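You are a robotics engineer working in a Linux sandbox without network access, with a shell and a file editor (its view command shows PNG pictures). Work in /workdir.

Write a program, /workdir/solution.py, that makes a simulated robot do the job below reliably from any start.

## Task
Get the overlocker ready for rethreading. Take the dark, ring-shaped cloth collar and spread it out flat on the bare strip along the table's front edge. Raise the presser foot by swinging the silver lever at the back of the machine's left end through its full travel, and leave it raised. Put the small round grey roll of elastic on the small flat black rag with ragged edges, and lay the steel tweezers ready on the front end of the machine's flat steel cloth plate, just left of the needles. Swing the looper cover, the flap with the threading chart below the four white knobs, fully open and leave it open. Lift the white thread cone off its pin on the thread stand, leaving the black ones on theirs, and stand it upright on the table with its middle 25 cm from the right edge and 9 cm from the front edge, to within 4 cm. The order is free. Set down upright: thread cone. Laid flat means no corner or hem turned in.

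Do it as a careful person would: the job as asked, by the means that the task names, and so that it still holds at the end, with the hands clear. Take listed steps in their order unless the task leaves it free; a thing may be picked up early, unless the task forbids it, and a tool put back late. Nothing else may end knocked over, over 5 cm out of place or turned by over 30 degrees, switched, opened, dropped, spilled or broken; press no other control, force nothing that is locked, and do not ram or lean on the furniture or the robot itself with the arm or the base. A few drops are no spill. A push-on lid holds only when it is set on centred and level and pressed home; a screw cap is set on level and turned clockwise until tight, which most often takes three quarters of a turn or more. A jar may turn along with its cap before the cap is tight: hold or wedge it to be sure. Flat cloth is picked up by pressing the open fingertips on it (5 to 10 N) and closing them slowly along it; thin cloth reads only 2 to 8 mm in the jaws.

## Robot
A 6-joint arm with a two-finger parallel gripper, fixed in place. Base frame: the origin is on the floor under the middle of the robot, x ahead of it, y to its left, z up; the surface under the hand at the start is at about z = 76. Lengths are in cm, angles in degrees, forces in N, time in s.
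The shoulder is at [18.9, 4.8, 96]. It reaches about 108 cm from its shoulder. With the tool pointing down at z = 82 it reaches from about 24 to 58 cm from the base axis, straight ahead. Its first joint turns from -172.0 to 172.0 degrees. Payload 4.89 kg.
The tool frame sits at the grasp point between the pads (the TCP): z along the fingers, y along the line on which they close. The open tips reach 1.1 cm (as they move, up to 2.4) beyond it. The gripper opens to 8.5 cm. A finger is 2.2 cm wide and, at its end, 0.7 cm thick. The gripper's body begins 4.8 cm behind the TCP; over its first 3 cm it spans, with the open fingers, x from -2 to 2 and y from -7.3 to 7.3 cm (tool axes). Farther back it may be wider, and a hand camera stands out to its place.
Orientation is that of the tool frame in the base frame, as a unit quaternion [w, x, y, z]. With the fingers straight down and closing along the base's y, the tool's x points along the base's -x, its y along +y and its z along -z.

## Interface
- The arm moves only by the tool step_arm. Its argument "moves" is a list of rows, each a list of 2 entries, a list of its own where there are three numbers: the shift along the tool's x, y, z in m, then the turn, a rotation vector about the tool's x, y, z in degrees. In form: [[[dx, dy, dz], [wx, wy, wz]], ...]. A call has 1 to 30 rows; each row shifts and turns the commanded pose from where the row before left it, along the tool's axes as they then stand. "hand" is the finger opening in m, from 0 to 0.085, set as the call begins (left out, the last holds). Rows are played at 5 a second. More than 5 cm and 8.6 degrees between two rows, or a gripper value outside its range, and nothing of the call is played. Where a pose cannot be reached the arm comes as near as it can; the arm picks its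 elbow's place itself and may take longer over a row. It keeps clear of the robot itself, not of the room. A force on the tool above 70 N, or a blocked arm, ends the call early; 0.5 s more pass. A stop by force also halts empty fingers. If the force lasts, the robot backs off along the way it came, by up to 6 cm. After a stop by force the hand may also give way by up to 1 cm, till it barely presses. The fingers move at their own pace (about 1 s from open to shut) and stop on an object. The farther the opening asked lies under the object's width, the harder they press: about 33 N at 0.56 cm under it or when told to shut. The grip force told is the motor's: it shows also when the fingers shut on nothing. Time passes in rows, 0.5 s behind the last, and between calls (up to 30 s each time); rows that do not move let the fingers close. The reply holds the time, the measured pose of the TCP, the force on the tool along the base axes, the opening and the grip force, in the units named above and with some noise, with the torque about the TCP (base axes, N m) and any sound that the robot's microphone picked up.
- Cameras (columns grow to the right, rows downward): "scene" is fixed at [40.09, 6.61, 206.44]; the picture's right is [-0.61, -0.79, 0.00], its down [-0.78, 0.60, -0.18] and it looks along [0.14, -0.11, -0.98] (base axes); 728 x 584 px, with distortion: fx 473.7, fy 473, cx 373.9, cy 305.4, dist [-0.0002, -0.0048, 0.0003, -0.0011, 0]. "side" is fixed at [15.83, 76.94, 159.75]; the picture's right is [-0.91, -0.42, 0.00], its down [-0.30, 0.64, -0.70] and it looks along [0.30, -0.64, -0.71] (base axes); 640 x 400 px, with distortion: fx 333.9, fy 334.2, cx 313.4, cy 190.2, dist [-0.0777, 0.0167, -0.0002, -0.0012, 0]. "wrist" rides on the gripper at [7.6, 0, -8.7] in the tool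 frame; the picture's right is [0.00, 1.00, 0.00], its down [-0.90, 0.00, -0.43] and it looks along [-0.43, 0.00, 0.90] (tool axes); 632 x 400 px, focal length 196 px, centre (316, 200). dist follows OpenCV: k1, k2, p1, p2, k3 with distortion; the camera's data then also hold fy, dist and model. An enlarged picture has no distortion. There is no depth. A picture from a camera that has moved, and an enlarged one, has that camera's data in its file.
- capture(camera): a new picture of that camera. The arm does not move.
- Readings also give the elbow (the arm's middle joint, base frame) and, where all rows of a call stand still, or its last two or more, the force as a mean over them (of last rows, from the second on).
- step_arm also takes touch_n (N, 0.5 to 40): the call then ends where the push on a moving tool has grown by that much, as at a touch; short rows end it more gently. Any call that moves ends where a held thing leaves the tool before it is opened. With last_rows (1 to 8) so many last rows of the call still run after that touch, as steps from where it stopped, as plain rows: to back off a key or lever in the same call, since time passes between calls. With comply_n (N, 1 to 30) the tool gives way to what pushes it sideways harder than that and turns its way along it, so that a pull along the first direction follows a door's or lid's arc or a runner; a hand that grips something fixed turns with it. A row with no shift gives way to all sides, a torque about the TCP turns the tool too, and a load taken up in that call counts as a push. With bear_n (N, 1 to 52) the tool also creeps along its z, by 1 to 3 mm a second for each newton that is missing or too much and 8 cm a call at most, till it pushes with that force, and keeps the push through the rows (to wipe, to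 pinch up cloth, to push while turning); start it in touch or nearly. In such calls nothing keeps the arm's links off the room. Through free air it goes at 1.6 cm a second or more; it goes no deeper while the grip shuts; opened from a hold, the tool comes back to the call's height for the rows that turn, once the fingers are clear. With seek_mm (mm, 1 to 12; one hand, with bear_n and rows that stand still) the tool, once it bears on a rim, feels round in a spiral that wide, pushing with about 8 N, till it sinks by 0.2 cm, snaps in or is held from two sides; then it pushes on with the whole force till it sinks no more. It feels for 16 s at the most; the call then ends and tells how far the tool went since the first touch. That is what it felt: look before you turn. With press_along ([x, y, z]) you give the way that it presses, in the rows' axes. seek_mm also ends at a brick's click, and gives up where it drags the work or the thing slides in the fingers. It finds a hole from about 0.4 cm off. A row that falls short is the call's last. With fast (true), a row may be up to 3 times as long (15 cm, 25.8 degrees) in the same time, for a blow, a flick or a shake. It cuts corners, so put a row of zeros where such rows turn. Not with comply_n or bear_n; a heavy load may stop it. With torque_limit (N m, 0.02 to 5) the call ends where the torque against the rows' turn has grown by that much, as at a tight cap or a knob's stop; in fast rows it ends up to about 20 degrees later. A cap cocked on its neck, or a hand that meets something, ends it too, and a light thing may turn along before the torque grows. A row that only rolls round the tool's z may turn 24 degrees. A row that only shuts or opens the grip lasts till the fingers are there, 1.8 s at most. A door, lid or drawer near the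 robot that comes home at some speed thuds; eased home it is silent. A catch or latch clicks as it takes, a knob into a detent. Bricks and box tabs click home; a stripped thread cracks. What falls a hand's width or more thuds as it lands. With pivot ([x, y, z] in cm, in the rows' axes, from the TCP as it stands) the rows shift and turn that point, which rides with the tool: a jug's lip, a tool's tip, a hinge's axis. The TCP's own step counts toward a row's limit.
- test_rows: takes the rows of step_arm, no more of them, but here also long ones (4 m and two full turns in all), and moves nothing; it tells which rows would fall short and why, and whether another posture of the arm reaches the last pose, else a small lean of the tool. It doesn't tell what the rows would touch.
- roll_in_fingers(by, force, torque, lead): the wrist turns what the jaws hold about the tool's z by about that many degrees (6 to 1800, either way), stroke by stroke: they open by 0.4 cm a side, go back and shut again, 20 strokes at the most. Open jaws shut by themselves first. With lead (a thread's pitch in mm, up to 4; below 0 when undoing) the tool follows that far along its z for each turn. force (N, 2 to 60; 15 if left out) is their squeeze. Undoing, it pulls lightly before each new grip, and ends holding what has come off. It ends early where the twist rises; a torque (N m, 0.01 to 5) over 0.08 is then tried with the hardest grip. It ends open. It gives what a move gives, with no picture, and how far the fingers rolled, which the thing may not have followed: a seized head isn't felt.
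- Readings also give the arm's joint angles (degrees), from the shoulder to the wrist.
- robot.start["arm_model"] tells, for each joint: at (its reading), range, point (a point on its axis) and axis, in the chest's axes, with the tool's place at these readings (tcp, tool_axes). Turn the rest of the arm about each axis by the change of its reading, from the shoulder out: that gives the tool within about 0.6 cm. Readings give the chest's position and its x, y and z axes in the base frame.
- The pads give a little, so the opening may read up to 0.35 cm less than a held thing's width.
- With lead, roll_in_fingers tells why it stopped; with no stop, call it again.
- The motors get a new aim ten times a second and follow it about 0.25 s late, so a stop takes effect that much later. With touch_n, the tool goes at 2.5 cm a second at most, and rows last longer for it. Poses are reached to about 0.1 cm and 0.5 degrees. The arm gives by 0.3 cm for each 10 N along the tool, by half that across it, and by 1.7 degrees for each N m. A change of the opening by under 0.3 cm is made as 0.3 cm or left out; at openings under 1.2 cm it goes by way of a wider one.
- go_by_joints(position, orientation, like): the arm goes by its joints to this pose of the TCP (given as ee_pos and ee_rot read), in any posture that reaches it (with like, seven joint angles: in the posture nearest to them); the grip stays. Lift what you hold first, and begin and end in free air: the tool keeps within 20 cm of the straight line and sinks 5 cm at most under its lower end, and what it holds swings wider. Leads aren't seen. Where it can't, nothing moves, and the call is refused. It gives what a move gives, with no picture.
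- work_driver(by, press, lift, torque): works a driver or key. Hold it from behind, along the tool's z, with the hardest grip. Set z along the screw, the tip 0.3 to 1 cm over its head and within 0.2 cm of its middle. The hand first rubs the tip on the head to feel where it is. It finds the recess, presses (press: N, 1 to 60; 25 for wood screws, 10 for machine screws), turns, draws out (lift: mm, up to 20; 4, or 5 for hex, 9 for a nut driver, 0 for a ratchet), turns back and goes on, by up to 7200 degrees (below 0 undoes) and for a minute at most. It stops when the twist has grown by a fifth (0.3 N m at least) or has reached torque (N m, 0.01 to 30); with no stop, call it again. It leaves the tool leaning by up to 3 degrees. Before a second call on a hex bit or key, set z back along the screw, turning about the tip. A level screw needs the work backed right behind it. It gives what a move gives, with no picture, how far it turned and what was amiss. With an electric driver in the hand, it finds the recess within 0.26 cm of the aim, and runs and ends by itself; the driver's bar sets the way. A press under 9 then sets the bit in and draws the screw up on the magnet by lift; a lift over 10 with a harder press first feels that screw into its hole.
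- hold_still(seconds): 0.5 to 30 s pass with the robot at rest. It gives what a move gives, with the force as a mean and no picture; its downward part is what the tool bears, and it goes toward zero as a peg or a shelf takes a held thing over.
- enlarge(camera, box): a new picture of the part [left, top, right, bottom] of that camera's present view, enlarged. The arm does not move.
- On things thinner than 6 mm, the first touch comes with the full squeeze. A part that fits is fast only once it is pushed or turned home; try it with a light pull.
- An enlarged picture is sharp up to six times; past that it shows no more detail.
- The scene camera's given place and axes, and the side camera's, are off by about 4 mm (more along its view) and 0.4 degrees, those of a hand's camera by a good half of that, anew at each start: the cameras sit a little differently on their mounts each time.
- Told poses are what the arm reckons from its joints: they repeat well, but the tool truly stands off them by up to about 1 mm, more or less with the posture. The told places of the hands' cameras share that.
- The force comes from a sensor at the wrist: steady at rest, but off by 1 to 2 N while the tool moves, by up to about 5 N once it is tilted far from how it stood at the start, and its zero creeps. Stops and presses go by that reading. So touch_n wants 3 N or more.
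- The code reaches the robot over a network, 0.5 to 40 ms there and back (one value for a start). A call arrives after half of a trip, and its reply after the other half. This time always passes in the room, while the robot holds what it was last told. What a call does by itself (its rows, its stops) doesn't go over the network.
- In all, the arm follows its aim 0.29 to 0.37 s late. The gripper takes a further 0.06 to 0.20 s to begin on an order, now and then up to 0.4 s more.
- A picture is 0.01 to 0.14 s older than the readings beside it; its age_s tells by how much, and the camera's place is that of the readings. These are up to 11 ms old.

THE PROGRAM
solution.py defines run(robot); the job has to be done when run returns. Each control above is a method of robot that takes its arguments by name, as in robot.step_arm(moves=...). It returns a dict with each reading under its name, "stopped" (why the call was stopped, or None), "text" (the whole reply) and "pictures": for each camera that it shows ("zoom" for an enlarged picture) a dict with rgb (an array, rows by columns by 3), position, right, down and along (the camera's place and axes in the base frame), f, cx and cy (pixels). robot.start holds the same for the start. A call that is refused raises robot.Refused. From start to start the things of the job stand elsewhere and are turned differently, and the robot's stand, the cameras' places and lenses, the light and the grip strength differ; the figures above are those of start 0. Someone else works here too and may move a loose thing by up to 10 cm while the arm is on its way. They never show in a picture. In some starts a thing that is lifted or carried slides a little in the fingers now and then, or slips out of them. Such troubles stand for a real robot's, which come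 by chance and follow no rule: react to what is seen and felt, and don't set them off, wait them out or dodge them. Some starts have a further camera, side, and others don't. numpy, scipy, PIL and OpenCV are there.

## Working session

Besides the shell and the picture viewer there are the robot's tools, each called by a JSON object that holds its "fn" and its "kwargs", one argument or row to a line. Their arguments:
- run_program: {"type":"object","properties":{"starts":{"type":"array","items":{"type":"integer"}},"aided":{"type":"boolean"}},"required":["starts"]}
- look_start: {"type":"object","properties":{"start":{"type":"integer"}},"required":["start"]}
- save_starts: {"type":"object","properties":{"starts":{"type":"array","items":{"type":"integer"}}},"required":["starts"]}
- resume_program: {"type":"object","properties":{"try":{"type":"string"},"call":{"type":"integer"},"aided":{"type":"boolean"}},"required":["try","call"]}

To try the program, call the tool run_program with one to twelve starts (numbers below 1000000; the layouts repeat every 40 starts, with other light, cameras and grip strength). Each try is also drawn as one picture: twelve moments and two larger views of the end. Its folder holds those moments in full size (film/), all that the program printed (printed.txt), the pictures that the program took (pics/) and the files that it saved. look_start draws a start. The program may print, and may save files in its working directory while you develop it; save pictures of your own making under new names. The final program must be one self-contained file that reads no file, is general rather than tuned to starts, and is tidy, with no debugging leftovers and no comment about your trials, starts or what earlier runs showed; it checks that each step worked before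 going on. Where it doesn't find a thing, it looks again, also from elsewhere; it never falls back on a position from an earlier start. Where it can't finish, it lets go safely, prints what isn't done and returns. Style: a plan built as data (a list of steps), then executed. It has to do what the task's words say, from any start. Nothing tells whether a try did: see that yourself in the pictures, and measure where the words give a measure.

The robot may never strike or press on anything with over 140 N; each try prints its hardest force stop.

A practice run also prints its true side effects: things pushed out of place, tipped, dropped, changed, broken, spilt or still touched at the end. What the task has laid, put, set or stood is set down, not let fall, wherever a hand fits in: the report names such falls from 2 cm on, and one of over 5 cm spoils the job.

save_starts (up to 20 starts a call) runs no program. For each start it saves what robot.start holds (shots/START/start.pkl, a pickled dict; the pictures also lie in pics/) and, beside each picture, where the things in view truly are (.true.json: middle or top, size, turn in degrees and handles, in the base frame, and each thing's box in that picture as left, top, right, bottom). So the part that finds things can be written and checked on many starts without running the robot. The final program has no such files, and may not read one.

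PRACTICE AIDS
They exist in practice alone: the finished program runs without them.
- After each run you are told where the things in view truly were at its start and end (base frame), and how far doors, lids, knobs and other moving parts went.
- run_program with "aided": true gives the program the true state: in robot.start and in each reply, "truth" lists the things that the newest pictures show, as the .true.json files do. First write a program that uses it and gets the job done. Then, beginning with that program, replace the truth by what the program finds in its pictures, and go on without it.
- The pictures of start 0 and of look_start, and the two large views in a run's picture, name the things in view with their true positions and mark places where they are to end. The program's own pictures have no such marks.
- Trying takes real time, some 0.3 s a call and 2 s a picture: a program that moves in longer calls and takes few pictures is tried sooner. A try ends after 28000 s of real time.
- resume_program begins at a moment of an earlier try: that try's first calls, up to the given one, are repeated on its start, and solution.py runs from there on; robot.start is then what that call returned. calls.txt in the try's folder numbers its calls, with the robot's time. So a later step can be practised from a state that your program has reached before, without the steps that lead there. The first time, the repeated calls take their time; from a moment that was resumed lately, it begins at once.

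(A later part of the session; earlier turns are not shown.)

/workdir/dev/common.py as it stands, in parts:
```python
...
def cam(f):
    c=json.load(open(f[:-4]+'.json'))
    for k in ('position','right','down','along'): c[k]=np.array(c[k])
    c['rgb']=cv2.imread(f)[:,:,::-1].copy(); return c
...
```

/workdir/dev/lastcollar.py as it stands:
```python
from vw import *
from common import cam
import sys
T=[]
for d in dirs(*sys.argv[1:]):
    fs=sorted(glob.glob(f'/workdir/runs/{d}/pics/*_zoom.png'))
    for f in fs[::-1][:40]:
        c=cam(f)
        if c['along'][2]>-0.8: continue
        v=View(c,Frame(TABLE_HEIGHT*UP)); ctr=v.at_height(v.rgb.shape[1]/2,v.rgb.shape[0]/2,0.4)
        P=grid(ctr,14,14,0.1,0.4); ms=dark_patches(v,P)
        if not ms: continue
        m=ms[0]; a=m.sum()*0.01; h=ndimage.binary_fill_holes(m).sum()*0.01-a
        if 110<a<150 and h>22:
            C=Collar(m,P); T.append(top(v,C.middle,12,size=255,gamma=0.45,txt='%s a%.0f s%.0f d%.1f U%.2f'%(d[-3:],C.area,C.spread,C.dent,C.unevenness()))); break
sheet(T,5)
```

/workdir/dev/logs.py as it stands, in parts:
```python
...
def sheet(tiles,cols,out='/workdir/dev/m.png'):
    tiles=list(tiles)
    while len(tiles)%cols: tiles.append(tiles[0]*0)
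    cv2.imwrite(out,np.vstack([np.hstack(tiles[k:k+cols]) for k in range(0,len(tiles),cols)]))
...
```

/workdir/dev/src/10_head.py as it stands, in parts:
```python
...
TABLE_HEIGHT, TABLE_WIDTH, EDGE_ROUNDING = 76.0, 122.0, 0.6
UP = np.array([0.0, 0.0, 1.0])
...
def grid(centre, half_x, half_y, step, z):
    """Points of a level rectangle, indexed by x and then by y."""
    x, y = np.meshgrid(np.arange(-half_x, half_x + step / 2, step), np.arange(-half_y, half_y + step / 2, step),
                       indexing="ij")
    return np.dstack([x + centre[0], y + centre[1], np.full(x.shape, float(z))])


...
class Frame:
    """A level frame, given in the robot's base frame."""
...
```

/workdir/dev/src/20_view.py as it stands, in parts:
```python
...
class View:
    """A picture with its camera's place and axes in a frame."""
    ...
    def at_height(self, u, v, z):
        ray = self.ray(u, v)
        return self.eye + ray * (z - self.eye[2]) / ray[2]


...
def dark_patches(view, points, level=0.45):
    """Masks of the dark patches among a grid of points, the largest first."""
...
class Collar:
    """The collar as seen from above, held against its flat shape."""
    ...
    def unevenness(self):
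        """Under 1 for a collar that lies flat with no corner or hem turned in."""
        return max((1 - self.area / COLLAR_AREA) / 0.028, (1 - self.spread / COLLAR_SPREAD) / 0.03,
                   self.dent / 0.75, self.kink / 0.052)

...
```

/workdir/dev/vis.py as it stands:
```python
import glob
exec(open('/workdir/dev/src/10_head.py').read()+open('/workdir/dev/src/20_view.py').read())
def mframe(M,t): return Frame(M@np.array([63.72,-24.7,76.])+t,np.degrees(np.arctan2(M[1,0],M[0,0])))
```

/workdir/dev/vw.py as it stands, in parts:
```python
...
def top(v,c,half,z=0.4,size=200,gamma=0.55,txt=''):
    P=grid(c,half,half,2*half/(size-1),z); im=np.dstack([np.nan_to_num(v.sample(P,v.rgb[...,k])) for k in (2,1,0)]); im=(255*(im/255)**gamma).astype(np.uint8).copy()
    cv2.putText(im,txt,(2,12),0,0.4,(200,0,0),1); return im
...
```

View /workdir/dev/m.png

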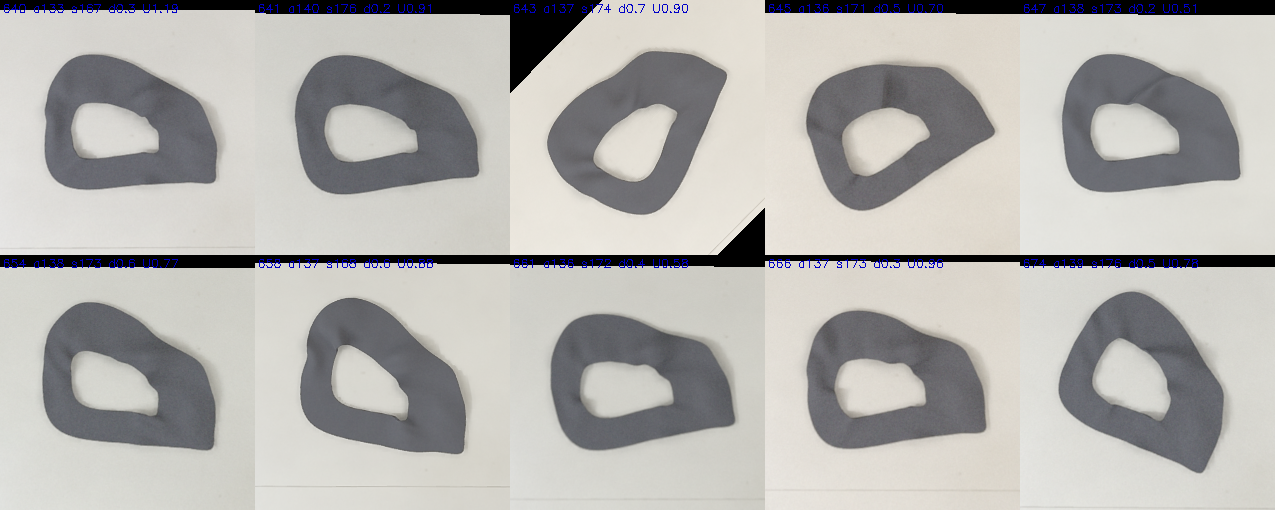

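{"fn": "run_program", "kwargs": {
  "starts": [682,684,686,689,692,695,700,708,715,719]
}}

```text
start 682: the program ran to its end; ended at 368 s after 212 calls; force stops 0; side effects: none; picture: runs/063_start682/film.png
truly, at the start (base frame, cm): collar middle [63.3, 18.1, 80.2], its own corners [[61.8, 20.7, 76.1], [60.1, 13.6, 77.1], [66.8, 13.4, 82.6], [68.8, 22.5, 76.3]], 67% lying open; sewing table front top [35.5, 11.0, 76.0], turned -90.0 degrees; foot lifter lever middle [83.0, 14.8, 95.0], turned to -0.0 degrees (shut 0.0, open 40.0); elastic roll middle [50.7, -4.0, 76.6], turned 68.0 degrees; rag middle [60.3, -27.3, 76.2], its own corners [[58.2, -18.6, 76.1], [55.4, -33.9, 76.2], [66.0, -34.8, 76.1], [64.4, -20.1, 76.1]], 100% lying open; tweezers middle [40.1, -7.6, 76.4], turned 164.0 degrees; cloth plate top [66.0, 13.0, 82.5], turned -90.0 degrees; looper cover middle [66.7, -3.3, 84.5], turned to -0.0 degrees (shut 0.0, open 80.0); part-used thread cone middle [78.2, -37.4, 98.4], turned -30.0 degrees; lamp head middle [65.2, 7.8, 108.6], turned to 0.0 degrees (shut -50.0, open 50.0)
truly, at the end (base frame, cm): collar middle [31.8, 42.0, 76.3], its own corners [[24.9, 45.5, 76.1], [28.7, 34.6, 76.9], [38.9, 39.3, 76.1], [31.0, 52.4, 76.1]], 100% lying open; sewing table front top [35.5, 11.0, 76.0], turned -90.0 degrees; foot lifter lever middle [83.0, 13.9, 92.6], turned to 40.0 degrees (shut 0.0, open 40.0); elastic roll middle [60.5, -27.2, 76.7], turned 66.0 degrees; rag middle [60.3, -27.1, 76.1], its own corners [[58.2, -18.5, 76.1], [55.3, -33.7, 76.2], [65.9, -34.7, 76.1], [64.5, -20.0, 76.1]], 100% lying open; tweezers middle [66.4, 13.1, 82.9], turned -122.0 degrees; cloth plate top [66.0, 13.0, 82.5],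 turned -90.0 degrees; looper cover middle [59.8, -3.3, 79.2], turned to 80.0 degrees (shut 0.0, open 80.0); part-used thread cone middle [30.2, -25.1, 82.4], turned 10.0 degrees
truly, parts that move: foot lifter lever turns from 0 (shut) to 40 (open) degrees: -0 at the start, -0 to 40 on the way, 40 at the end; looper cover turns from 0 (shut) to 80 (open) degrees: -0 at the start, -0 to 80 on the way, 80 at the end; lamp head turns from -50 (shut) to 50 (open) degrees: 0 at the start, 0 to 0 on the way, 0 at the end; needle bar slides from 0 (shut) to 20 (open) mm: 0 at the start, 0 to 0 on the way, 0 at the end; tweezers arm turns from 0 (shut) to 4 (open) degrees: -0 at the start, -0 to 4.3 on the way, -0 at the end; left needle tension knob turns from -120 (shut) to 120 (open) degrees: 0 at the start, 0 to 0 on the way, 0 at the end; presser foot slides from 0 (shut) to 8 (open) mm: -0 at the start, -0 to 8 on the way, 8 at the end; upper looper tension knob turns from -120 (shut) to 120 (open) degrees: 0 at the start, 0 to 0 on the way, 0 at the end
All done.

start 684: the program ran to its end; ended at 280 s after 158 calls; force stops 0; side effects: none; picture: runs/063_start684/film.png
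truly, at the start (base frame, cm): collar middle [31.9, 57.6, 80.2], its own corners [[29.0, 58.4, 76.1], [32.9, 52.1, 77.1], [37.8, 56.8, 82.6], [32.8, 64.6, 76.3]], 67% lying open; sewing table front top [17.3, 32.9, 76.0], turned -45.0 degrees; foot lifter lever middle [48.2, 69.2, 95.0], turned to -0.0 degrees (shut 0.0, open 40.0); elastic roll middle [47.3, 29.6, 76.6], turned -126.0 degrees; rag middle [61.9, 23.4, 76.2], its own corners [[54.3, 28.0, 76.1], [63.1, 15.2, 76.2], [71.2, 22.0, 76.1], [59.8, 31.4, 76.1]], 100% lying open; tweezers middle [39.1, 22.3, 76.4], turned 28.0 degrees; cloth plate top [37.5, 55.9, 82.5], turned -45.0 degrees; looper cover middle [49.5, 44.8, 84.5], turned to -0.0 degrees (shut 0.0, open 80.0); part-used thread cone middle [81.7, 28.9, 98.4], turned 15.0 degrees; machine thread middle [63.1, 37.0, 106.5]; machine thread middle [63.5, 41.4, 106.5]; needle magnet middle [61.4, 38.1, 98.8], turned -25.0 degrees
truly, at the end (base frame, cm): collar middle [-3.3, 51.5, 76.3], its own corners [[-9.8, 54.6, 76.1], [-6.2, 43.5, 76.1], [3.6, 49.1, 76.1], [-4.6, 62.3, 76.1]], 100% lying open; sewing table front top [17.3, 32.9, 76.0], turned -45.0 degrees; foot lifter lever middle [48.8, 68.5, 92.6], turned to 40.0 degrees (shut 0.0, open 40.0); elastic roll middle [61.9, 23.5, 76.7], turned -127.0 degrees; rag middle [62.1, 23.1, 76.1], its own corners [[54.6, 27.8, 76.1], [63.2, 14.9, 76.1], [71.5, 21.7, 76.1], [60.1, 31.1, 76.1]], 100% lying open; tweezers middle [37.4, 56.5, 82.9], turned -77.0 degrees; cloth plate top [37.5, 55.9, 82.5], turned -45.0 degrees; looper cover middle [44.6, 39.9, 79.2], turned to 80.0 degrees (shut 0.0, open 80.0); part-used thread cone middle [39.4, 3.9, 82.4], turned 58.0 degrees
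truly, parts that move: foot lifter lever turns from 0 (shut) to 40 (open) degrees: -0 at the start, -0 to 40 on the way, 40 at the end; looper cover turns from 0 (shut) to 80 (open) degrees: -0 at the start, -0 to 80 on the way, 80 at the end; lower looper tension knob turns from -120 (shut) to 120 (open) degrees: 0 at the start, 0 to 0 on the way, 0 at the end; lamp button slides from 0 (shut) to 2 (open) mm: -0 at the start, -0 to -0 on the way, -0 at the end; upper looper tension knob turns from -120 (shut) to 120 (open) degrees: 0 at the start, 0 to 0 on the way, 0 at the end; needle bar slides from 0 (shut) to 20 (open) mm: 0 at the start, 0 to 0 on the way, 0 at the end; lamp head turns from -50 (shut) to 50 (open) degrees: 0 at the start, 0 to 0 on the way, 0 at the end; left needle tension knob turns from -120 (shut) to 120 (open) degrees: 0 at the start, 0 to 0 on the way, 0 at the end
All done.

start 686: the program ran to its end; ended at 422 s after 242 calls; force stops 0; side effects: none; picture: runs/063_start686/film.png
truly, at the start (base frame, cm): collar middle [68.3, -6.9, 80.2], its own corners [[66.8, -4.3, 76.1], [65.1, -11.4, 77.1], [71.8, -11.6, 82.6], [73.8, -2.6, 76.3]], 67% lying open; sewing table front top [40.5, -14.0, 76.0], turned -90.0 degrees; foot lifter lever middle [88.0, -10.2, 95.0], turned to -0.0 degrees (shut 0.0, open 40.0); elastic roll middle [48.2, -33.4, 76.6], turned -60.0 degrees; rag middle [65.2, -52.3, 76.2], its own corners [[63.2, -43.6, 76.1], [60.3, -58.9, 76.2], [70.9, -59.8, 76.1], [69.4, -45.1, 76.1]], 100% lying open; tweezers middle [62.2, -32.4, 76.4], turned -82.0 degrees; cloth plate top [71.0, -12.0, 82.5], turned -90.0 degrees; looper cover middle [71.7, -28.4, 84.5], turned to -0.0 degrees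 (shut 0.0, open 80.0); part-used thread cone middle [83.2, -62.4, 98.4], turned -30.0 degrees; lamp head middle [70.2, -17.2, 108.6], turned to 0.0 degrees (shut -50.0, open 50.0); left needle tension knob middle [70.8, -24.9, 93.7], turned to 0.0 degrees (shut -120.0, open 120.0); lamp neck middle [79.7, -28.2, 105.2], turned to 0.0 degrees (shut -25.0, open 70.0); right needle tension knob middle [70.8, -28.1, 93.7], turned to 0.0 degrees (shut -120.0, open 120.0); foot pressure screw middle [80.8, -16.0, 100.6], turned to 0.0 degrees (shut -180.0, open 180.0); upper looper tension knob middle [70.8, -31.3, 93.7], turned to 0.0 degrees (shut -120.0, open 120.0); lower looper tension knob middle [70.8, -34.5, 93.7], turned to 0.0 degrees (shut -120.0, open 120.0)
truly, at the end (base frame, cm): collar middle [37.7, 15.3, 76.3], its own corners [[32.6, 20.6, 76.1], [32.1, 9.1, 76.1], [43.5, 10.3, 76.1], [40.5, 25.5, 76.1]], 100% lying open; sewing table front top [40.5, -14.0, 76.0], turned -90.0 degrees; foot lifter lever middle [88.0, -11.1, 92.6], turned to 40.0 degrees (shut 0.0, open 40.0); elastic roll middle [65.7, -52.2, 76.7], turned -60.0 degrees; rag middle [65.2, -52.5, 76.1], its own corners [[63.3, -43.8, 76.1], [60.3, -59.0, 76.2], [70.9, -60.1, 76.1], [69.5, -45.3, 76.1]], 100% lying open; tweezers middle [71.4, -11.7, 82.9], turned -122.0 degrees; cloth plate top [71.0, -12.0, 82.5], turned -90.0 degrees; looper cover middle [64.8, -28.4, 79.2], turned to 80.0 degrees (shut 0.0, open 80.0); part-used thread cone middle [36.0, -49.7, 82.4], turned -17.0 degrees
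truly, parts that move: foot lifter lever turns from 0 (shut) to 40 (open) degrees: -0 at the start, -0 to 40 on the way, 40 at the end; looper cover turns from 0 (shut) to 80 (open) degrees: -0 at the start, -0 to 80 on the way, 80 at the end; lamp head turns from -50 (shut) to 50 (open) degrees: 0 at the start, 0 to 0 on the way, 0 at the end; left needle tension knob turns from -120 (shut) to 120 (open) degrees: 0 at the start, 0 to 0 on the way, 0 at the end; lamp neck turns from -25 (shut) to 70 (open) degrees: 0 at the start, 0 to 0 on the way, 0 at the end; right needle tension knob turns from -120 (shut) to 120 (open) degrees: 0 at the start, 0 to 0 on the way, 0 at the end; foot pressure screw turns from -180 (shut) to 180 (open) degrees: 0 at the start, 0 to 0 on the way, 0 at the end; upper looper tension knob turns from -120 (shut) to 120 (open) degrees: 0 at the start, 0 to 0 on the way, 0 at the end
All done.

start 689: the program ran to its end; ended at 370 s after 203 calls; force stops 0; side effects: none; picture: runs/063_start689/film.png
truly, at the start (base frame, cm): collar middle [63.3, -11.9, 80.2], its own corners [[61.8, -9.3, 76.1], [60.1, -16.4, 77.1], [66.8, -16.6, 82.6], [68.8, -7.6, 76.3]], 67% lying open; sewing table front top [35.5, -19.0, 76.0], turned -90.0 degrees; foot lifter lever middle [83.0, -15.2, 95.0], turned to -0.0 degrees (shut 0.0, open 40.0); elastic roll middle [51.8, -43.3, 76.6], turned -76.0 degrees; rag middle [60.2, -57.3, 76.2], its own corners [[58.2, -48.6, 76.1], [55.3, -63.9, 76.2], [65.9, -64.8, 76.1], [64.4, -50.1, 76.1]], 100% lying open; tweezers middle [42.8, -39.4, 76.4], turned 43.0 degrees; cloth plate top [66.0, -17.0, 82.5], turned -90.0 degrees; looper cover middle [66.7, -33.4, 84.5], turned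 to -0.0 degrees (shut 0.0, open 80.0); part-used thread cone middle [78.2, -67.4, 98.4], turned -30.0 degrees; lamp head middle [65.2, -22.2, 108.6], turned to 0.0 degrees (shut -50.0, open 50.0); lamp neck middle [74.7, -33.2, 105.2], turned to 0.0 degrees (shut -25.0, open 70.0); left needle tension knob middle [65.8, -29.9, 93.7], turned to 0.0 degrees (shut -120.0, open 120.0); foot pressure screw middle [75.8, -21.0, 100.6], turned to 0.0 degrees (shut -180.0, open 180.0); right needle tension knob middle [65.8, -33.1, 93.7], turned to 0.0 degrees (shut -120.0, open 120.0); upper looper tension knob middle [65.8, -36.3, 93.7], turned to 0.0 degrees (shut -120.0, open 120.0); machine thread middle [80.1, -35.2, 107.5]
truly, at the end (base frame, cm): collar middle [39.1, 9.8, 76.3], its own corners [[46.1, 8.0, 76.1], [40.5, 18.2, 76.1], [31.7, 10.9, 76.1], [42.2, -0.2, 76.1]], 100% lying open; sewing table front top [35.5, -19.0, 76.0], turned -90.0 degrees; foot lifter lever middle [83.0, -16.1, 92.6], turned to 40.0 degrees (shut 0.0, open 40.0); elastic roll middle [60.5, -57.0, 76.7], turned -77.0 degrees; rag middle [60.2, -57.4, 76.1], its own corners [[58.2, -48.7, 76.1], [55.3, -64.0, 76.2], [66.0, -64.9, 76.1], [64.4, -50.2, 76.1]], 100% lying open; tweezers middle [65.8, -16.4, 82.9], turned 56.0 degrees; cloth plate top [66.0, -17.0, 82.5], turned -90.0 degrees; looper cover middle [59.8, -33.4, 79.2], turned to 80.0 degrees (shut 0.0, open 80.0); part-used thread cone middle [31.0, -55.5, 82.4], turned -19.0 degrees
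truly, parts that move: foot lifter lever turns from 0 (shut) to 40 (open) degrees: -0 at the start, -0 to 40 on the way, 40 at the end; looper cover turns from 0 (shut) to 80 (open) degrees: -0 at the start, -0 to 80 on the way, 80 at the end; lamp head turns from -50 (shut) to 50 (open) degrees: 0 at the start, 0 to 0 on the way, 0 at the end; lamp neck turns from -25 (shut) to 70 (open) degrees: 0 at the start, 0 to 0 on the way, 0 at the end; left needle tension knob turns from -120 (shut) to 120 (open) degrees: 0 at the start, 0 to 0 on the way, 0 at the end; foot pressure screw turns from -180 (shut) to 180 (open) degrees: 0 at the start, 0 to 0 on the way, 0 at the end; right needle tension knob turns from -120 (shut) to 120 (open) degrees: 0 at the start, 0 to 0 on the way, 0 at the end; upper looper tension knob turns from -120 (shut) to 120 (open) degrees: 0 at the start, 0 to 0 on the way, 0 at the end
All done.

start 692: the program ran to its end; ended at 238 s after 134 calls; force stops 0; side effects: none; picture: runs/063_start692/film.png
truly, at the start (base frame, cm): collar middle [63.3, 28.1, 80.2], its own corners [[61.8, 30.7, 76.1], [60.1, 23.6, 77.1], [66.8, 23.4, 82.6], [68.8, 32.5, 76.3]], 67% lying open; sewing table front top [35.5, 21.0, 76.0], turned -90.0 degrees; foot lifter lever middle [83.0, 24.8, 95.0], turned to -0.0 degrees (shut 0.0, open 40.0); elastic roll middle [51.7, 5.2, 76.6], turned 167.0 degrees; rag middle [60.3, -17.3, 76.2], its own corners [[58.2, -8.6, 76.1], [55.4, -23.9, 76.2], [66.0, -24.8, 76.1], [64.4, -10.1, 76.1]], 100% lying open; tweezers middle [57.2, 2.6, 76.4], turned -82.0 degrees; cloth plate top [66.0, 23.0, 82.5], turned -90.0 degrees; looper cover middle [66.7, 6.7, 84.5], turned to -0.0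 degrees (shut 0.0, open 80.0); part-used thread cone middle [78.2, -27.4, 98.4], turned -30.0 degrees; machine thread middle [74.2, -5.7, 106.5]; needle magnet middle [70.4, -6.5, 98.8], turned -70.0 degrees
truly, at the end (base frame, cm): collar middle [36.4, 52.7, 76.3], its own corners [[31.9, 58.5, 76.1], [30.3, 46.9, 76.1], [41.5, 47.3, 76.1], [40.0, 62.8, 76.1]], 100% lying open; sewing table front top [35.5, 21.0, 76.0], turned -90.0 degrees; foot lifter lever middle [83.0, 23.9, 92.6], turned to 40.0 degrees (shut 0.0, open 40.0); elastic roll middle [60.5, -17.1, 76.7], turned 167.0 degrees; rag middle [60.2, -17.9, 76.1], its own corners [[58.2, -9.2, 76.1], [55.3, -24.5, 76.1], [65.9, -25.5, 76.1], [64.4, -10.8, 76.1]], 100% lying open; tweezers middle [66.4, 23.3, 82.9], turned -121.0 degrees; cloth plate top [66.0, 23.0, 82.5], turned -90.0 degrees; looper cover middle [59.8, 6.7, 79.2], turned to 80.0 degrees (shut 0.0, open 80.0); part-used thread cone middle [30.8, -15.4, 82.4], turned 22.0 degrees
truly, parts that move: foot lifter lever turns from 0 (shut) to 40 (open) degrees: -0 at the start, -0 to 40 on the way, 40 at the end; looper cover turns from 0 (shut) to 80 (open) degrees: -0 at the start, -0 to 80 on the way, 80 at the end; needle bar slides from 0 (shut) to 20 (open) mm: 0 at the start, 0 to 0 on the way, 0 at the end; lamp head turns from -50 (shut) to 50 (open) degrees: 0 at the start, 0 to 0 on the way, 0 at the end; left needle tension knob turns from -120 (shut) to 120 (open) degrees: 0 at the start, 0 to 0 on the way, 0 at the end; presser foot slides from 0 (shut) to 8 (open) mm: -0 at the start, -0 to 8 on the way, 8 at the end; right needle tension knob turns from -120 (shut) to 120 (open) degrees: 0 at the start, 0 to 0 on the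 way, 0 at the end; upper looper tension knob turns from -120 (shut) to 120 (open) degrees: 0 at the start, 0 to 0 on the way, 0 at the end
All done.

start 695: the program ran to its end; ended at 236 s after 134 calls; force stops 0; side effects: none; picture: runs/063_start695/film.png
truly, at the start (base frame, cm): collar middle [63.3, 18.1, 80.2], its own corners [[61.8, 20.7, 76.1], [60.1, 13.6, 77.1], [66.8, 13.4, 82.6], [68.8, 22.4, 76.3]], 67% lying open; sewing table front top [35.5, 11.0, 76.0], turned -90.0 degrees; foot lifter lever middle [83.0, 14.8, 95.0], turned to -0.0 degrees (shut 0.0, open 40.0); elastic roll middle [50.6, -7.6, 76.6], turned 5.0 degrees; rag middle [60.3, -27.3, 76.2], its own corners [[58.2, -18.6, 76.1], [55.3, -33.9, 76.2], [65.9, -34.8, 76.1], [64.4, -20.1, 76.1]], 100% lying open; tweezers middle [57.2, -7.4, 76.4], turned -82.0 degrees; cloth plate top [66.0, 13.0, 82.5], turned -90.0 degrees; looper cover middle [66.7, -3.4, 84.5], turned to -0.0 degrees (shut 0.0, open 80.0); part-used thread cone middle [78.2, -37.4, 98.4], turned -30.0 degrees; lamp head middle [65.2, 7.8, 108.6], turned to 0.0 degrees (shut -50.0, open 50.0); foot pressure screw middle [75.8, 9.0, 100.6], turned to 0.0 degrees (shut -180.0, open 180.0); left needle tension knob middle [65.8, 0.1, 93.7], turned to 0.0 degrees (shut -120.0, open 120.0)
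truly, at the end (base frame, cm): collar middle [36.4, 43.2, 76.3], its own corners [[32.1, 49.2, 76.1], [30.0, 37.6, 76.1], [41.4, 37.7, 76.1], [40.3, 53.2, 76.1]], 100% lying open; sewing table front top [35.5, 11.0, 76.0], turned -90.0 degrees; foot lifter lever middle [83.0, 13.9, 92.6], turned to 40.0 degrees (shut 0.0, open 40.0); elastic roll middle [60.3, -27.1, 76.7], turned 5.0 degrees; rag middle [60.2, -27.5, 76.1], its own corners [[58.3, -18.8, 76.2], [55.2, -34.1, 76.1], [65.8, -35.2, 76.1], [64.5, -20.4, 76.1]], 100% lying open; tweezers middle [66.4, 13.3, 82.9], turned -119.0 degrees; cloth plate top [66.0, 13.0, 82.5], turned -90.0 degrees; looper cover middle [59.8, -3.4, 79.2], turned to 80.0 degrees (shut 0.0, open 80.0); part-used thread cone middle [30.5, -24.6, 82.4], turned 14.0 degrees
truly, parts that move: foot lifter lever turns from 0 (shut) to 40 (open) degrees: -0 at the start, -0 to 40 on the way, 40 at the end; looper cover turns from 0 (shut) to 80 (open) degrees: -0 at the start, -0 to 80 on the way, 80 at the end; lamp head turns from -50 (shut) to 50 (open) degrees: 0 at the start, 0 to 0 on the way, 0 at the end; foot pressure screw turns from -180 (shut) to 180 (open) degrees: 0 at the start, 0 to 0 on the way, 0 at the end; left needle tension knob turns from -120 (shut) to 120 (open) degrees: 0 at the start, 0 to 0 on the way, 0 at the end; needle bar slides from 0 (shut) to 20 (open) mm: 0 at the start, 0 to 0 on the way, 0 at the end; presser foot slides from 0 (shut) to 8 (open) mm: -0 at the start, -0 to 8 on the way, 8 at the end; right needle tension knob turns from -120 (shut) to 120 (open) degrees: 0 at the start, 0 to 0 on the way, 0 at the end
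All done.

start 700: the program ran to its end; ended at 298 s after 170 calls; force stops 0; side effects: none; picture: runs/063_start700/film.png
truly, at the start (base frame, cm): collar middle [63.3, 28.1, 80.2], its own corners [[61.8, 30.7, 76.1], [60.2, 23.6, 77.1], [66.8, 23.4, 82.6], [68.8, 32.4, 76.3]], 67% lying open; sewing table front top [35.5, 21.0, 76.0], turned -90.0 degrees; foot lifter lever middle [83.0, 24.8, 95.0], turned to -0.0 degrees (shut 0.0, open 40.0); elastic roll middle [50.2, 7.3, 76.6], turned -3.0 degrees; rag middle [60.3, -17.3, 76.2], its own corners [[58.2, -8.6, 76.1], [55.3, -23.9, 76.2], [65.9, -24.8, 76.1], [64.4, -10.1, 76.1]], 100% lying open; tweezers middle [41.9, 7.7, 76.4], turned 72.0 degrees; cloth plate top [66.0, 23.0, 82.5], turned -90.0 degrees; looper cover middle [66.7, 6.6, 84.5], turned to -0.0 degrees (shut 0.0, open 80.0); part-used thread cone middle [78.2, -27.4, 98.4], turned -30.0 degrees; lamp head middle [65.2, 17.8, 108.6], turned to 0.0 degrees (shut -50.0, open 50.0); machine thread middle [70.8, -8.5, 106.5]; upper looper tension knob middle [65.8, 3.7, 93.7], turned to 0.0 degrees (shut -120.0, open 120.0); right needle tension knob middle [65.8, 6.9, 93.7], turned to 0.0 degrees (shut -120.0, open 120.0); lower looper tension knob middle [65.8, 0.5, 93.7], turned to 0.0 degrees (shut -120.0, open 120.0); left needle tension knob middle [65.8, 10.1, 93.7], turned to 0.0 degrees (shut -120.0, open 120.0); lamp neck middle [74.7, 6.8, 105.2], turned to 0.0 degrees (shut -25.0, open 70.0)
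truly, at the end (base frame, cm): collar middle [36.0, 47.8, 76.2], its own corners [[36.1, 55.4, 76.3], [27.8, 47.3, 76.1], [36.7, 40.2, 76.1], [45.1, 53.3, 76.1]], 100% lying open; sewing table front top [35.5, 21.0, 76.0], turned -90.0 degrees; foot lifter lever middle [83.0, 23.9, 92.6], turned to 40.0 degrees (shut 0.0, open 40.0); elastic roll middle [60.4, -17.1, 76.7], turned -4.0 degrees; rag middle [60.1, -17.9, 76.1], its own corners [[58.1, -9.2, 76.2], [55.2, -24.5, 76.1], [65.8, -25.5, 76.1], [64.3, -10.7, 76.1]], 100% lying open; tweezers middle [65.9, 23.5, 82.9], turned 56.0 degrees; cloth plate top [66.0, 23.0, 82.5], turned -90.0 degrees; looper cover middle [59.8, 6.6, 79.2], turned to 80.0 degrees (shut 0.0, open 80.0); part-used thread cone middle [30.5, -15.9, 82.4], turned 20.0 degrees
truly, parts that move: foot lifter lever turns from 0 (shut) to 40 (open) degrees: -0 at the start, -0 to 40 on the way, 40 at the end; looper cover turns from 0 (shut) to 80 (open) degrees: -0 at the start, -0 to 80 on the way, 80 at the end; lamp head turns from -50 (shut) to 50 (open) degrees: 0 at the start, 0 to 0 on the way, 0 at the end; upper looper tension knob turns from -120 (shut) to 120 (open) degrees: 0 at the start, 0 to 0 on the way, 0 at the end; right needle tension knob turns from -120 (shut) to 120 (open) degrees: 0 at the start, 0 to 0 on the way, 0 at the end; lower looper tension knob turns from -120 (shut) to 120 (open) degrees: 0 at the start, 0 to 0 on the way, 0 at the end; left needle tension knob turns from -120 (shut) to 120 (open) degrees: 0 at the start, 0 to 0 on the way, 0 at the end; lamp neck turns from -25 (shut) to 70 (open) degrees: 0 at the start, 0 to 0 on the way, 0 at the end
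All done.

start 708: the program ran to its end; ended at 782 s after 426 calls; force stops 0; side effects: none; picture: runs/063_start708/film.png
truly, at the start (base frame, cm): collar middle [63.3, 8.1, 80.2], its own corners [[61.8, 10.7, 76.1], [60.1, 3.6, 77.1], [66.8, 3.4, 82.6], [68.8, 12.4, 76.3]], 67% lying open; sewing table front top [35.5, 1.0, 76.0], turned -90.0 degrees; foot lifter lever middle [83.0, 4.8, 95.0], turned to -0.0 degrees (shut 0.0, open 40.0); elastic roll middle [45.7, -16.0, 76.6], turned 14.0 degrees; rag middle [60.2, -37.3, 76.2], its own corners [[58.2, -28.6, 76.1], [55.3, -43.9, 76.2], [65.9, -44.8, 76.1], [64.4, -30.1, 76.1]], 100% lying open; tweezers middle [57.2, -17.4, 76.4], turned -82.0 degrees; cloth plate top [66.0, 3.0, 82.5], turned -90.0 degrees; looper cover middle [66.7, -13.4, 84.5], turned to -0.0 degrees (shut 0.0, open 80.0); part-used thread cone middle [78.2, -47.4, 98.4], turned -30.0 degrees
truly, at the end (base frame, cm): collar middle [38.3, 30.0, 76.3], its own corners [[33.8, 36.0, 76.3], [32.1, 24.3, 76.1], [43.5, 24.6, 76.1], [42.1, 40.0, 76.1]], 100% lying open; sewing table front top [35.5, 1.0, 76.0], turned -90.0 degrees; foot lifter lever middle [83.0, 3.9, 92.6], turned to 40.0 degrees (shut 0.0, open 40.0); elastic roll middle [60.4, -37.3, 76.7], turned 14.0 degrees; rag middle [60.3, -37.8, 76.1], its own corners [[58.6, -29.1, 76.1], [55.2, -44.3, 76.2], [65.8, -45.5, 76.1], [64.7, -30.8, 76.1]], 100% lying open; tweezers middle [66.5, 3.1, 82.9], turned -120.0 degrees; cloth plate top [66.0, 3.0, 82.5], turned -90.0 degrees; looper cover middle [59.8, -13.4, 79.2], turned to 80.0 degrees (shut 0.0, open 80.0); part-used thread cone middle [30.9, -35.6, 82.4], turned -5.0 degrees
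truly, parts that move: foot lifter lever turns from 0 (shut) to 40 (open) degrees: -0 at the start, -0 to 40 on the way, 40 at the end; looper cover turns from 0 (shut) to 80 (open) degrees: -0 at the start, -0 to 80 on the way, 80 at the end; lower looper tension knob turns from -120 (shut) to 120 (open) degrees: 0 at the start, 0 to 0 on the way, 0 at the end; lamp button slides from 0 (shut) to 2 (open) mm: -0 at the start, -0 to -0 on the way, -0 at the end; upper looper tension knob turns from -120 (shut) to 120 (open) degrees: 0 at the start, 0 to 0 on the way, 0 at the end; needle bar slides from 0 (shut) to 20 (open) mm: 0 at the start, 0 to 0 on the way, 0 at the end; lamp head turns from -50 (shut) to 50 (open) degrees: 0 at the start, 0 to 0 on the way, 0 at the end; right needle tension knob turns from -120 (shut) to 120 (open) degrees: 0 at the start, 0 to 0 on the way, 0 at the end
All done.

start 715: the program ran to its end; ended at 233 s after 135 calls; force stops 0; side effects: none; picture: runs/063_start715/film.png
truly, at the start (base frame, cm): collar middle [63.3, -21.9, 80.2], its own corners [[61.8, -19.3, 76.1], [60.1, -26.4, 77.1], [66.8, -26.6, 82.6], [68.8, -17.6, 76.3]], 67% lying open; sewing table front top [35.5, -29.0, 76.0], turned -90.0 degrees; foot lifter lever middle [83.0, -25.2, 95.0], turned to -0.0 degrees (shut 0.0, open 40.0); elastic roll middle [43.7, -49.5, 76.6], turned -17.0 degrees; rag middle [60.2, -67.3, 76.2], its own corners [[58.2, -58.6, 76.1], [55.3, -73.9, 76.2], [65.9, -74.8, 76.1], [64.4, -60.1, 76.1]], 100% lying open; tweezers middle [52.9, -51.6, 76.4], turned -117.0 degrees; cloth plate top [66.0, -27.0, 82.5], turned -90.0 degrees; looper cover middle [66.7, -43.4, 84.5], turned to -0.0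 degrees (shut 0.0, open 80.0); part-used thread cone middle [78.2, -77.4, 98.4], turned -30.0 degrees; lamp head middle [65.2, -32.2, 108.6], turned to 0.0 degrees (shut -50.0, open 50.0); foot pressure screw middle [75.8, -31.0, 100.6], turned to 0.0 degrees (shut -180.0, open 180.0); lamp neck middle [74.7, -43.2, 105.2], turned to 0.0 degrees (shut -25.0, open 70.0); left needle tension knob middle [65.8, -39.9, 93.7], turned to 0.0 degrees (shut -120.0, open 120.0); needle bar middle [69.1, -31.6, 87.6], slid to 0.0 (shut 0.0, open 2.0); right needle tension knob middle [65.8, -43.1, 93.7], turned to 0.0 degrees (shut -120.0, open 120.0); oil plug middle [77.4, -40.5, 99.6], turned -90.0 degrees
truly, at the end (base frame, cm): collar middle [36.7, 1.8, 76.3], its own corners [[32.9, 8.1, 76.1], [30.0, -3.3, 76.1], [41.4, -4.3, 76.1], [41.3, 11.2, 76.1]], 100% lying open; sewing table front top [35.5, -29.0, 76.0], turned -90.0 degrees; foot lifter lever middle [83.0, -26.1, 92.6], turned to 40.0 degrees (shut 0.0, open 40.0); elastic roll middle [60.4, -67.4, 76.7], turned -17.0 degrees; rag middle [60.1, -67.2, 76.1], its own corners [[58.1, -58.5, 76.1], [55.2, -73.8, 76.2], [65.8, -74.8, 76.1], [64.3, -60.0, 76.1]], 100% lying open; tweezers middle [66.1, -26.9, 82.9], turned -123.0 degrees; cloth plate top [66.0, -27.0, 82.5], turned -90.0 degrees; looper cover middle [59.8, -43.4, 79.2], turned to 80.0 degrees (shut 0.0, open 80.0); part-used thread cone middle [29.9, -65.5, 82.4], turned 10.0 degrees
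truly, parts that move: foot lifter lever turns from 0 (shut) to 40 (open) degrees: -0 at the start, -0 to 40 on the way, 40 at the end; looper cover turns from 0 (shut) to 80 (open) degrees: -0 at the start, -0 to 80 on the way, 80 at the end; lamp head turns from -50 (shut) to 50 (open) degrees: 0 at the start, 0 to 0 on the way, 0 at the end; foot pressure screw turns from -180 (shut) to 180 (open) degrees: 0 at the start, 0 to 0 on the way, 0 at the end; lamp neck turns from -25 (shut) to 70 (open) degrees: 0 at the start, 0 to 0 on the way, 0 at the end; left needle tension knob turns from -120 (shut) to 120 (open) degrees: 0 at the start, 0 to 0 on the way, 0 at the end; needle bar slides from 0 (shut) to 20 (open) mm: 0 at the start, 0 to 0 on the way, 0 at the end; right needle tension knob turns from -120 (shut) to 120 (open) degrees: 0 at the start, 0 to 0 on the way, 0 at the end
All done.

start 719: the program ran to its end; ended at 477 s after 266 calls; force stops 0; side effects: none; picture: runs/063_start719/film.png
truly, at the start (base frame, cm): collar middle [68.3, -6.9, 80.2], its own corners [[66.8, -4.3, 76.1], [65.1, -11.4, 77.1], [71.8, -11.6, 82.6], [73.8, -2.5, 76.3]], 67% lying open; sewing table front top [40.5, -14.0, 76.0], turned -90.0 degrees; foot lifter lever middle [88.0, -10.2, 95.0], turned to -0.0 degrees (shut 0.0, open 40.0); elastic roll middle [49.8, -31.0, 76.6], turned 97.0 degrees; rag middle [65.3, -52.3, 76.2], its own corners [[63.2, -43.6, 76.1], [60.4, -58.9, 76.2], [71.0, -59.8, 76.1], [69.4, -45.1, 76.1]], 100% lying open; tweezers middle [62.2, -32.4, 76.4], turned -82.0 degrees; cloth plate top [71.0, -12.0, 82.5], turned -90.0 degrees; looper cover middle [71.7, -28.3, 84.5], turned to -0.0 degrees (shut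 0.0, open 80.0); part-used thread cone middle [83.2, -62.4, 98.4], turned -30.0 degrees; lamp head middle [70.2, -17.2, 108.6], turned to 0.0 degrees (shut -50.0, open 50.0); machine thread middle [75.8, -43.5, 106.5]; lamp neck middle [79.7, -28.2, 105.2], turned to 0.0 degrees (shut -25.0, open 70.0); right needle tension knob middle [70.8, -28.1, 93.7], turned to 0.0 degrees (shut -120.0, open 120.0); left needle tension knob middle [70.8, -24.9, 93.7], turned to 0.0 degrees (shut -120.0, open 120.0); upper looper tension knob middle [70.8, -31.3, 93.7], turned to 0.0 degrees (shut -120.0, open 120.0); machine thread middle [79.2, -40.7, 106.5]
truly, at the end (base frame, cm): collar middle [43.1, 18.1, 76.3], its own corners [[42.8, 25.4, 76.1], [34.6, 17.1, 76.1], [44.1, 10.8, 76.2], [51.9, 24.2, 76.1]], 100% lying open; sewing table front top [40.5, -14.0, 76.0], turned -90.0 degrees; foot lifter lever middle [88.0, -11.1, 92.6], turned to 40.0 degrees (shut 0.0, open 40.0); elastic roll middle [65.4, -52.1, 76.7], turned 101.0 degrees; rag middle [65.3, -52.3, 76.1], its own corners [[63.2, -43.6, 76.1], [60.3, -58.9, 76.1], [71.0, -59.8, 76.1], [69.4, -45.1, 76.1]], 100% lying open; tweezers middle [71.2, -11.7, 82.9], turned -123.0 degrees; cloth plate top [71.0, -12.0, 82.5], turned -90.0 degrees; looper cover middle [64.8, -28.3, 79.2], turned to 80.0 degrees (shut 0.0, open 80.0); part-used thread cone middle [35.8, -49.7, 82.4], turned -9.0 degrees
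truly, parts that move: foot lifter lever turns from 0 (shut) to 40 (open) degrees: -0 at the start, -0 to 40 on the way, 40 at the end; looper cover turns from 0 (shut) to 80 (open) degrees: -0 at the start, -0 to 80 on the way, 80 at the end; lamp head turns from -50 (shut) to 50 (open) degrees: 0 at the start, 0 to 0 on the way, 0 at the end; lamp neck turns from -25 (shut) to 70 (open) degrees: 0 at the start, 0 to 0 on the way, 0 at the end; right needle tension knob turns from -120 (shut) to 120 (open) degrees: 0 at the start, 0 to 0 on the way, 0 at the end; left needle tension knob turns from -120 (shut) to 120 (open) degrees: 0 at the start, 0 to 0 on the way, 0 at the end; upper looper tension knob turns from -120 (shut) to 120 (open) degrees: 0 at the start, 0 to 0 on the way, 0 at the end; needle bar slides from 0 (shut) to 20 (open) mm: 0 at the start, 0 to 0 on the way, 0 at the end
spread the collar flat on the front strip: Trouble('the fingers closed to 0.00 cm, which is not the thing')
lay the tweezers on the cloth plate: Trouble('stopped in row 19: the held thing left the tool; the commanded pose is now the measured one')
stand the white cone on the table: Trouble('the cone slid in the fingers, so it was put back on its pin')
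All done.
```

View /workdir/runs/062_start674/film.png

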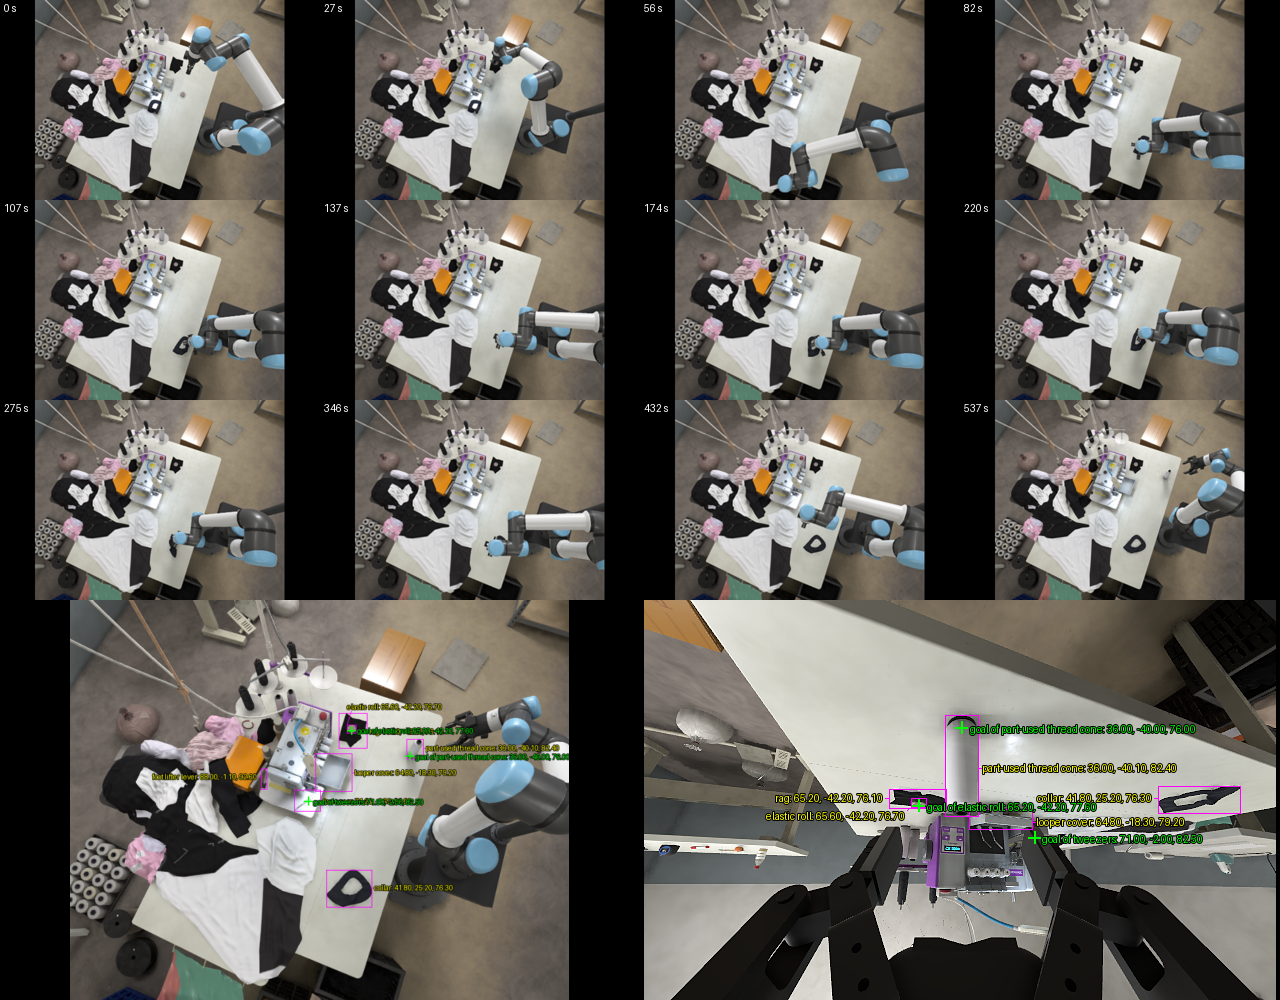

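```bash
cd /workdir/dev && python lastcollar.py 063
```

```text
(no output)
```

View /workdir/dev/m.png

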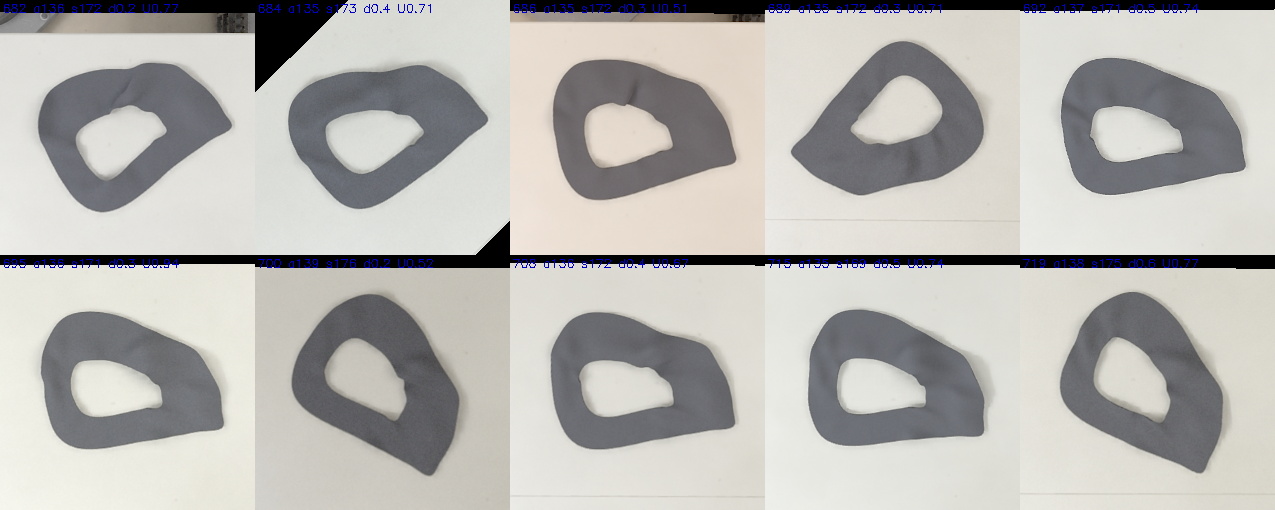

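```bash
cd /workdir/dev && cat > bigcollar.py <<'E'
from vw import *
from common import cam
import sys
T=[]
for d in sys.argv[1:]:
    fs=sorted(glob.glob(f'/workdir/runs/{d}/pics/*_zoom.png'))
    for f in fs[::-1][:40]:
        c=cam(f)
        if c['along'][2]>-0.8: continue
        v=View(c,Frame(TABLE_HEIGHT*UP)); ctr=v.at_height(v.rgb.shape[1]/2,v.rgb.shape[0]/2,0.4)
        P=grid(ctr,14,14,0.1,0.4); ms=dark_patches(v,P)
        if not ms: continue
        m=ms[0]; a=m.sum()*0.01; h=ndimage.binary_fill_holes(m).sum()*0.01-a
        if 110<a<150 and h>22:
            C=Collar(m,P); T.append(top(v,C.middle,11,size=600,gamma=0.4,txt='%s a%.0f s%.0f d%.1f U%.2f'%(d[-3:],C.area,C.spread,C.dent,C.unevenness()))); break
sheet(T,2)
E
python bigcollar.py 063_start682 062_start645 062_start647 063_start686; ls /workdir/runs/063_start682 /workdir/runs/063_start682/film
```

```text
/workdir/runs/063_start682:
calls.txt
film
film.png
pics
printed.txt
solution.py

/workdir/runs/063_start682/film:
00_0s.png
01_18s.png
02_46s.png
03_65s.png
04_90s.png
05_110s.png
06_139s.png
07_168s.png
08_213s.png
09_251s.png
10_315s.png
11_368s.png
```

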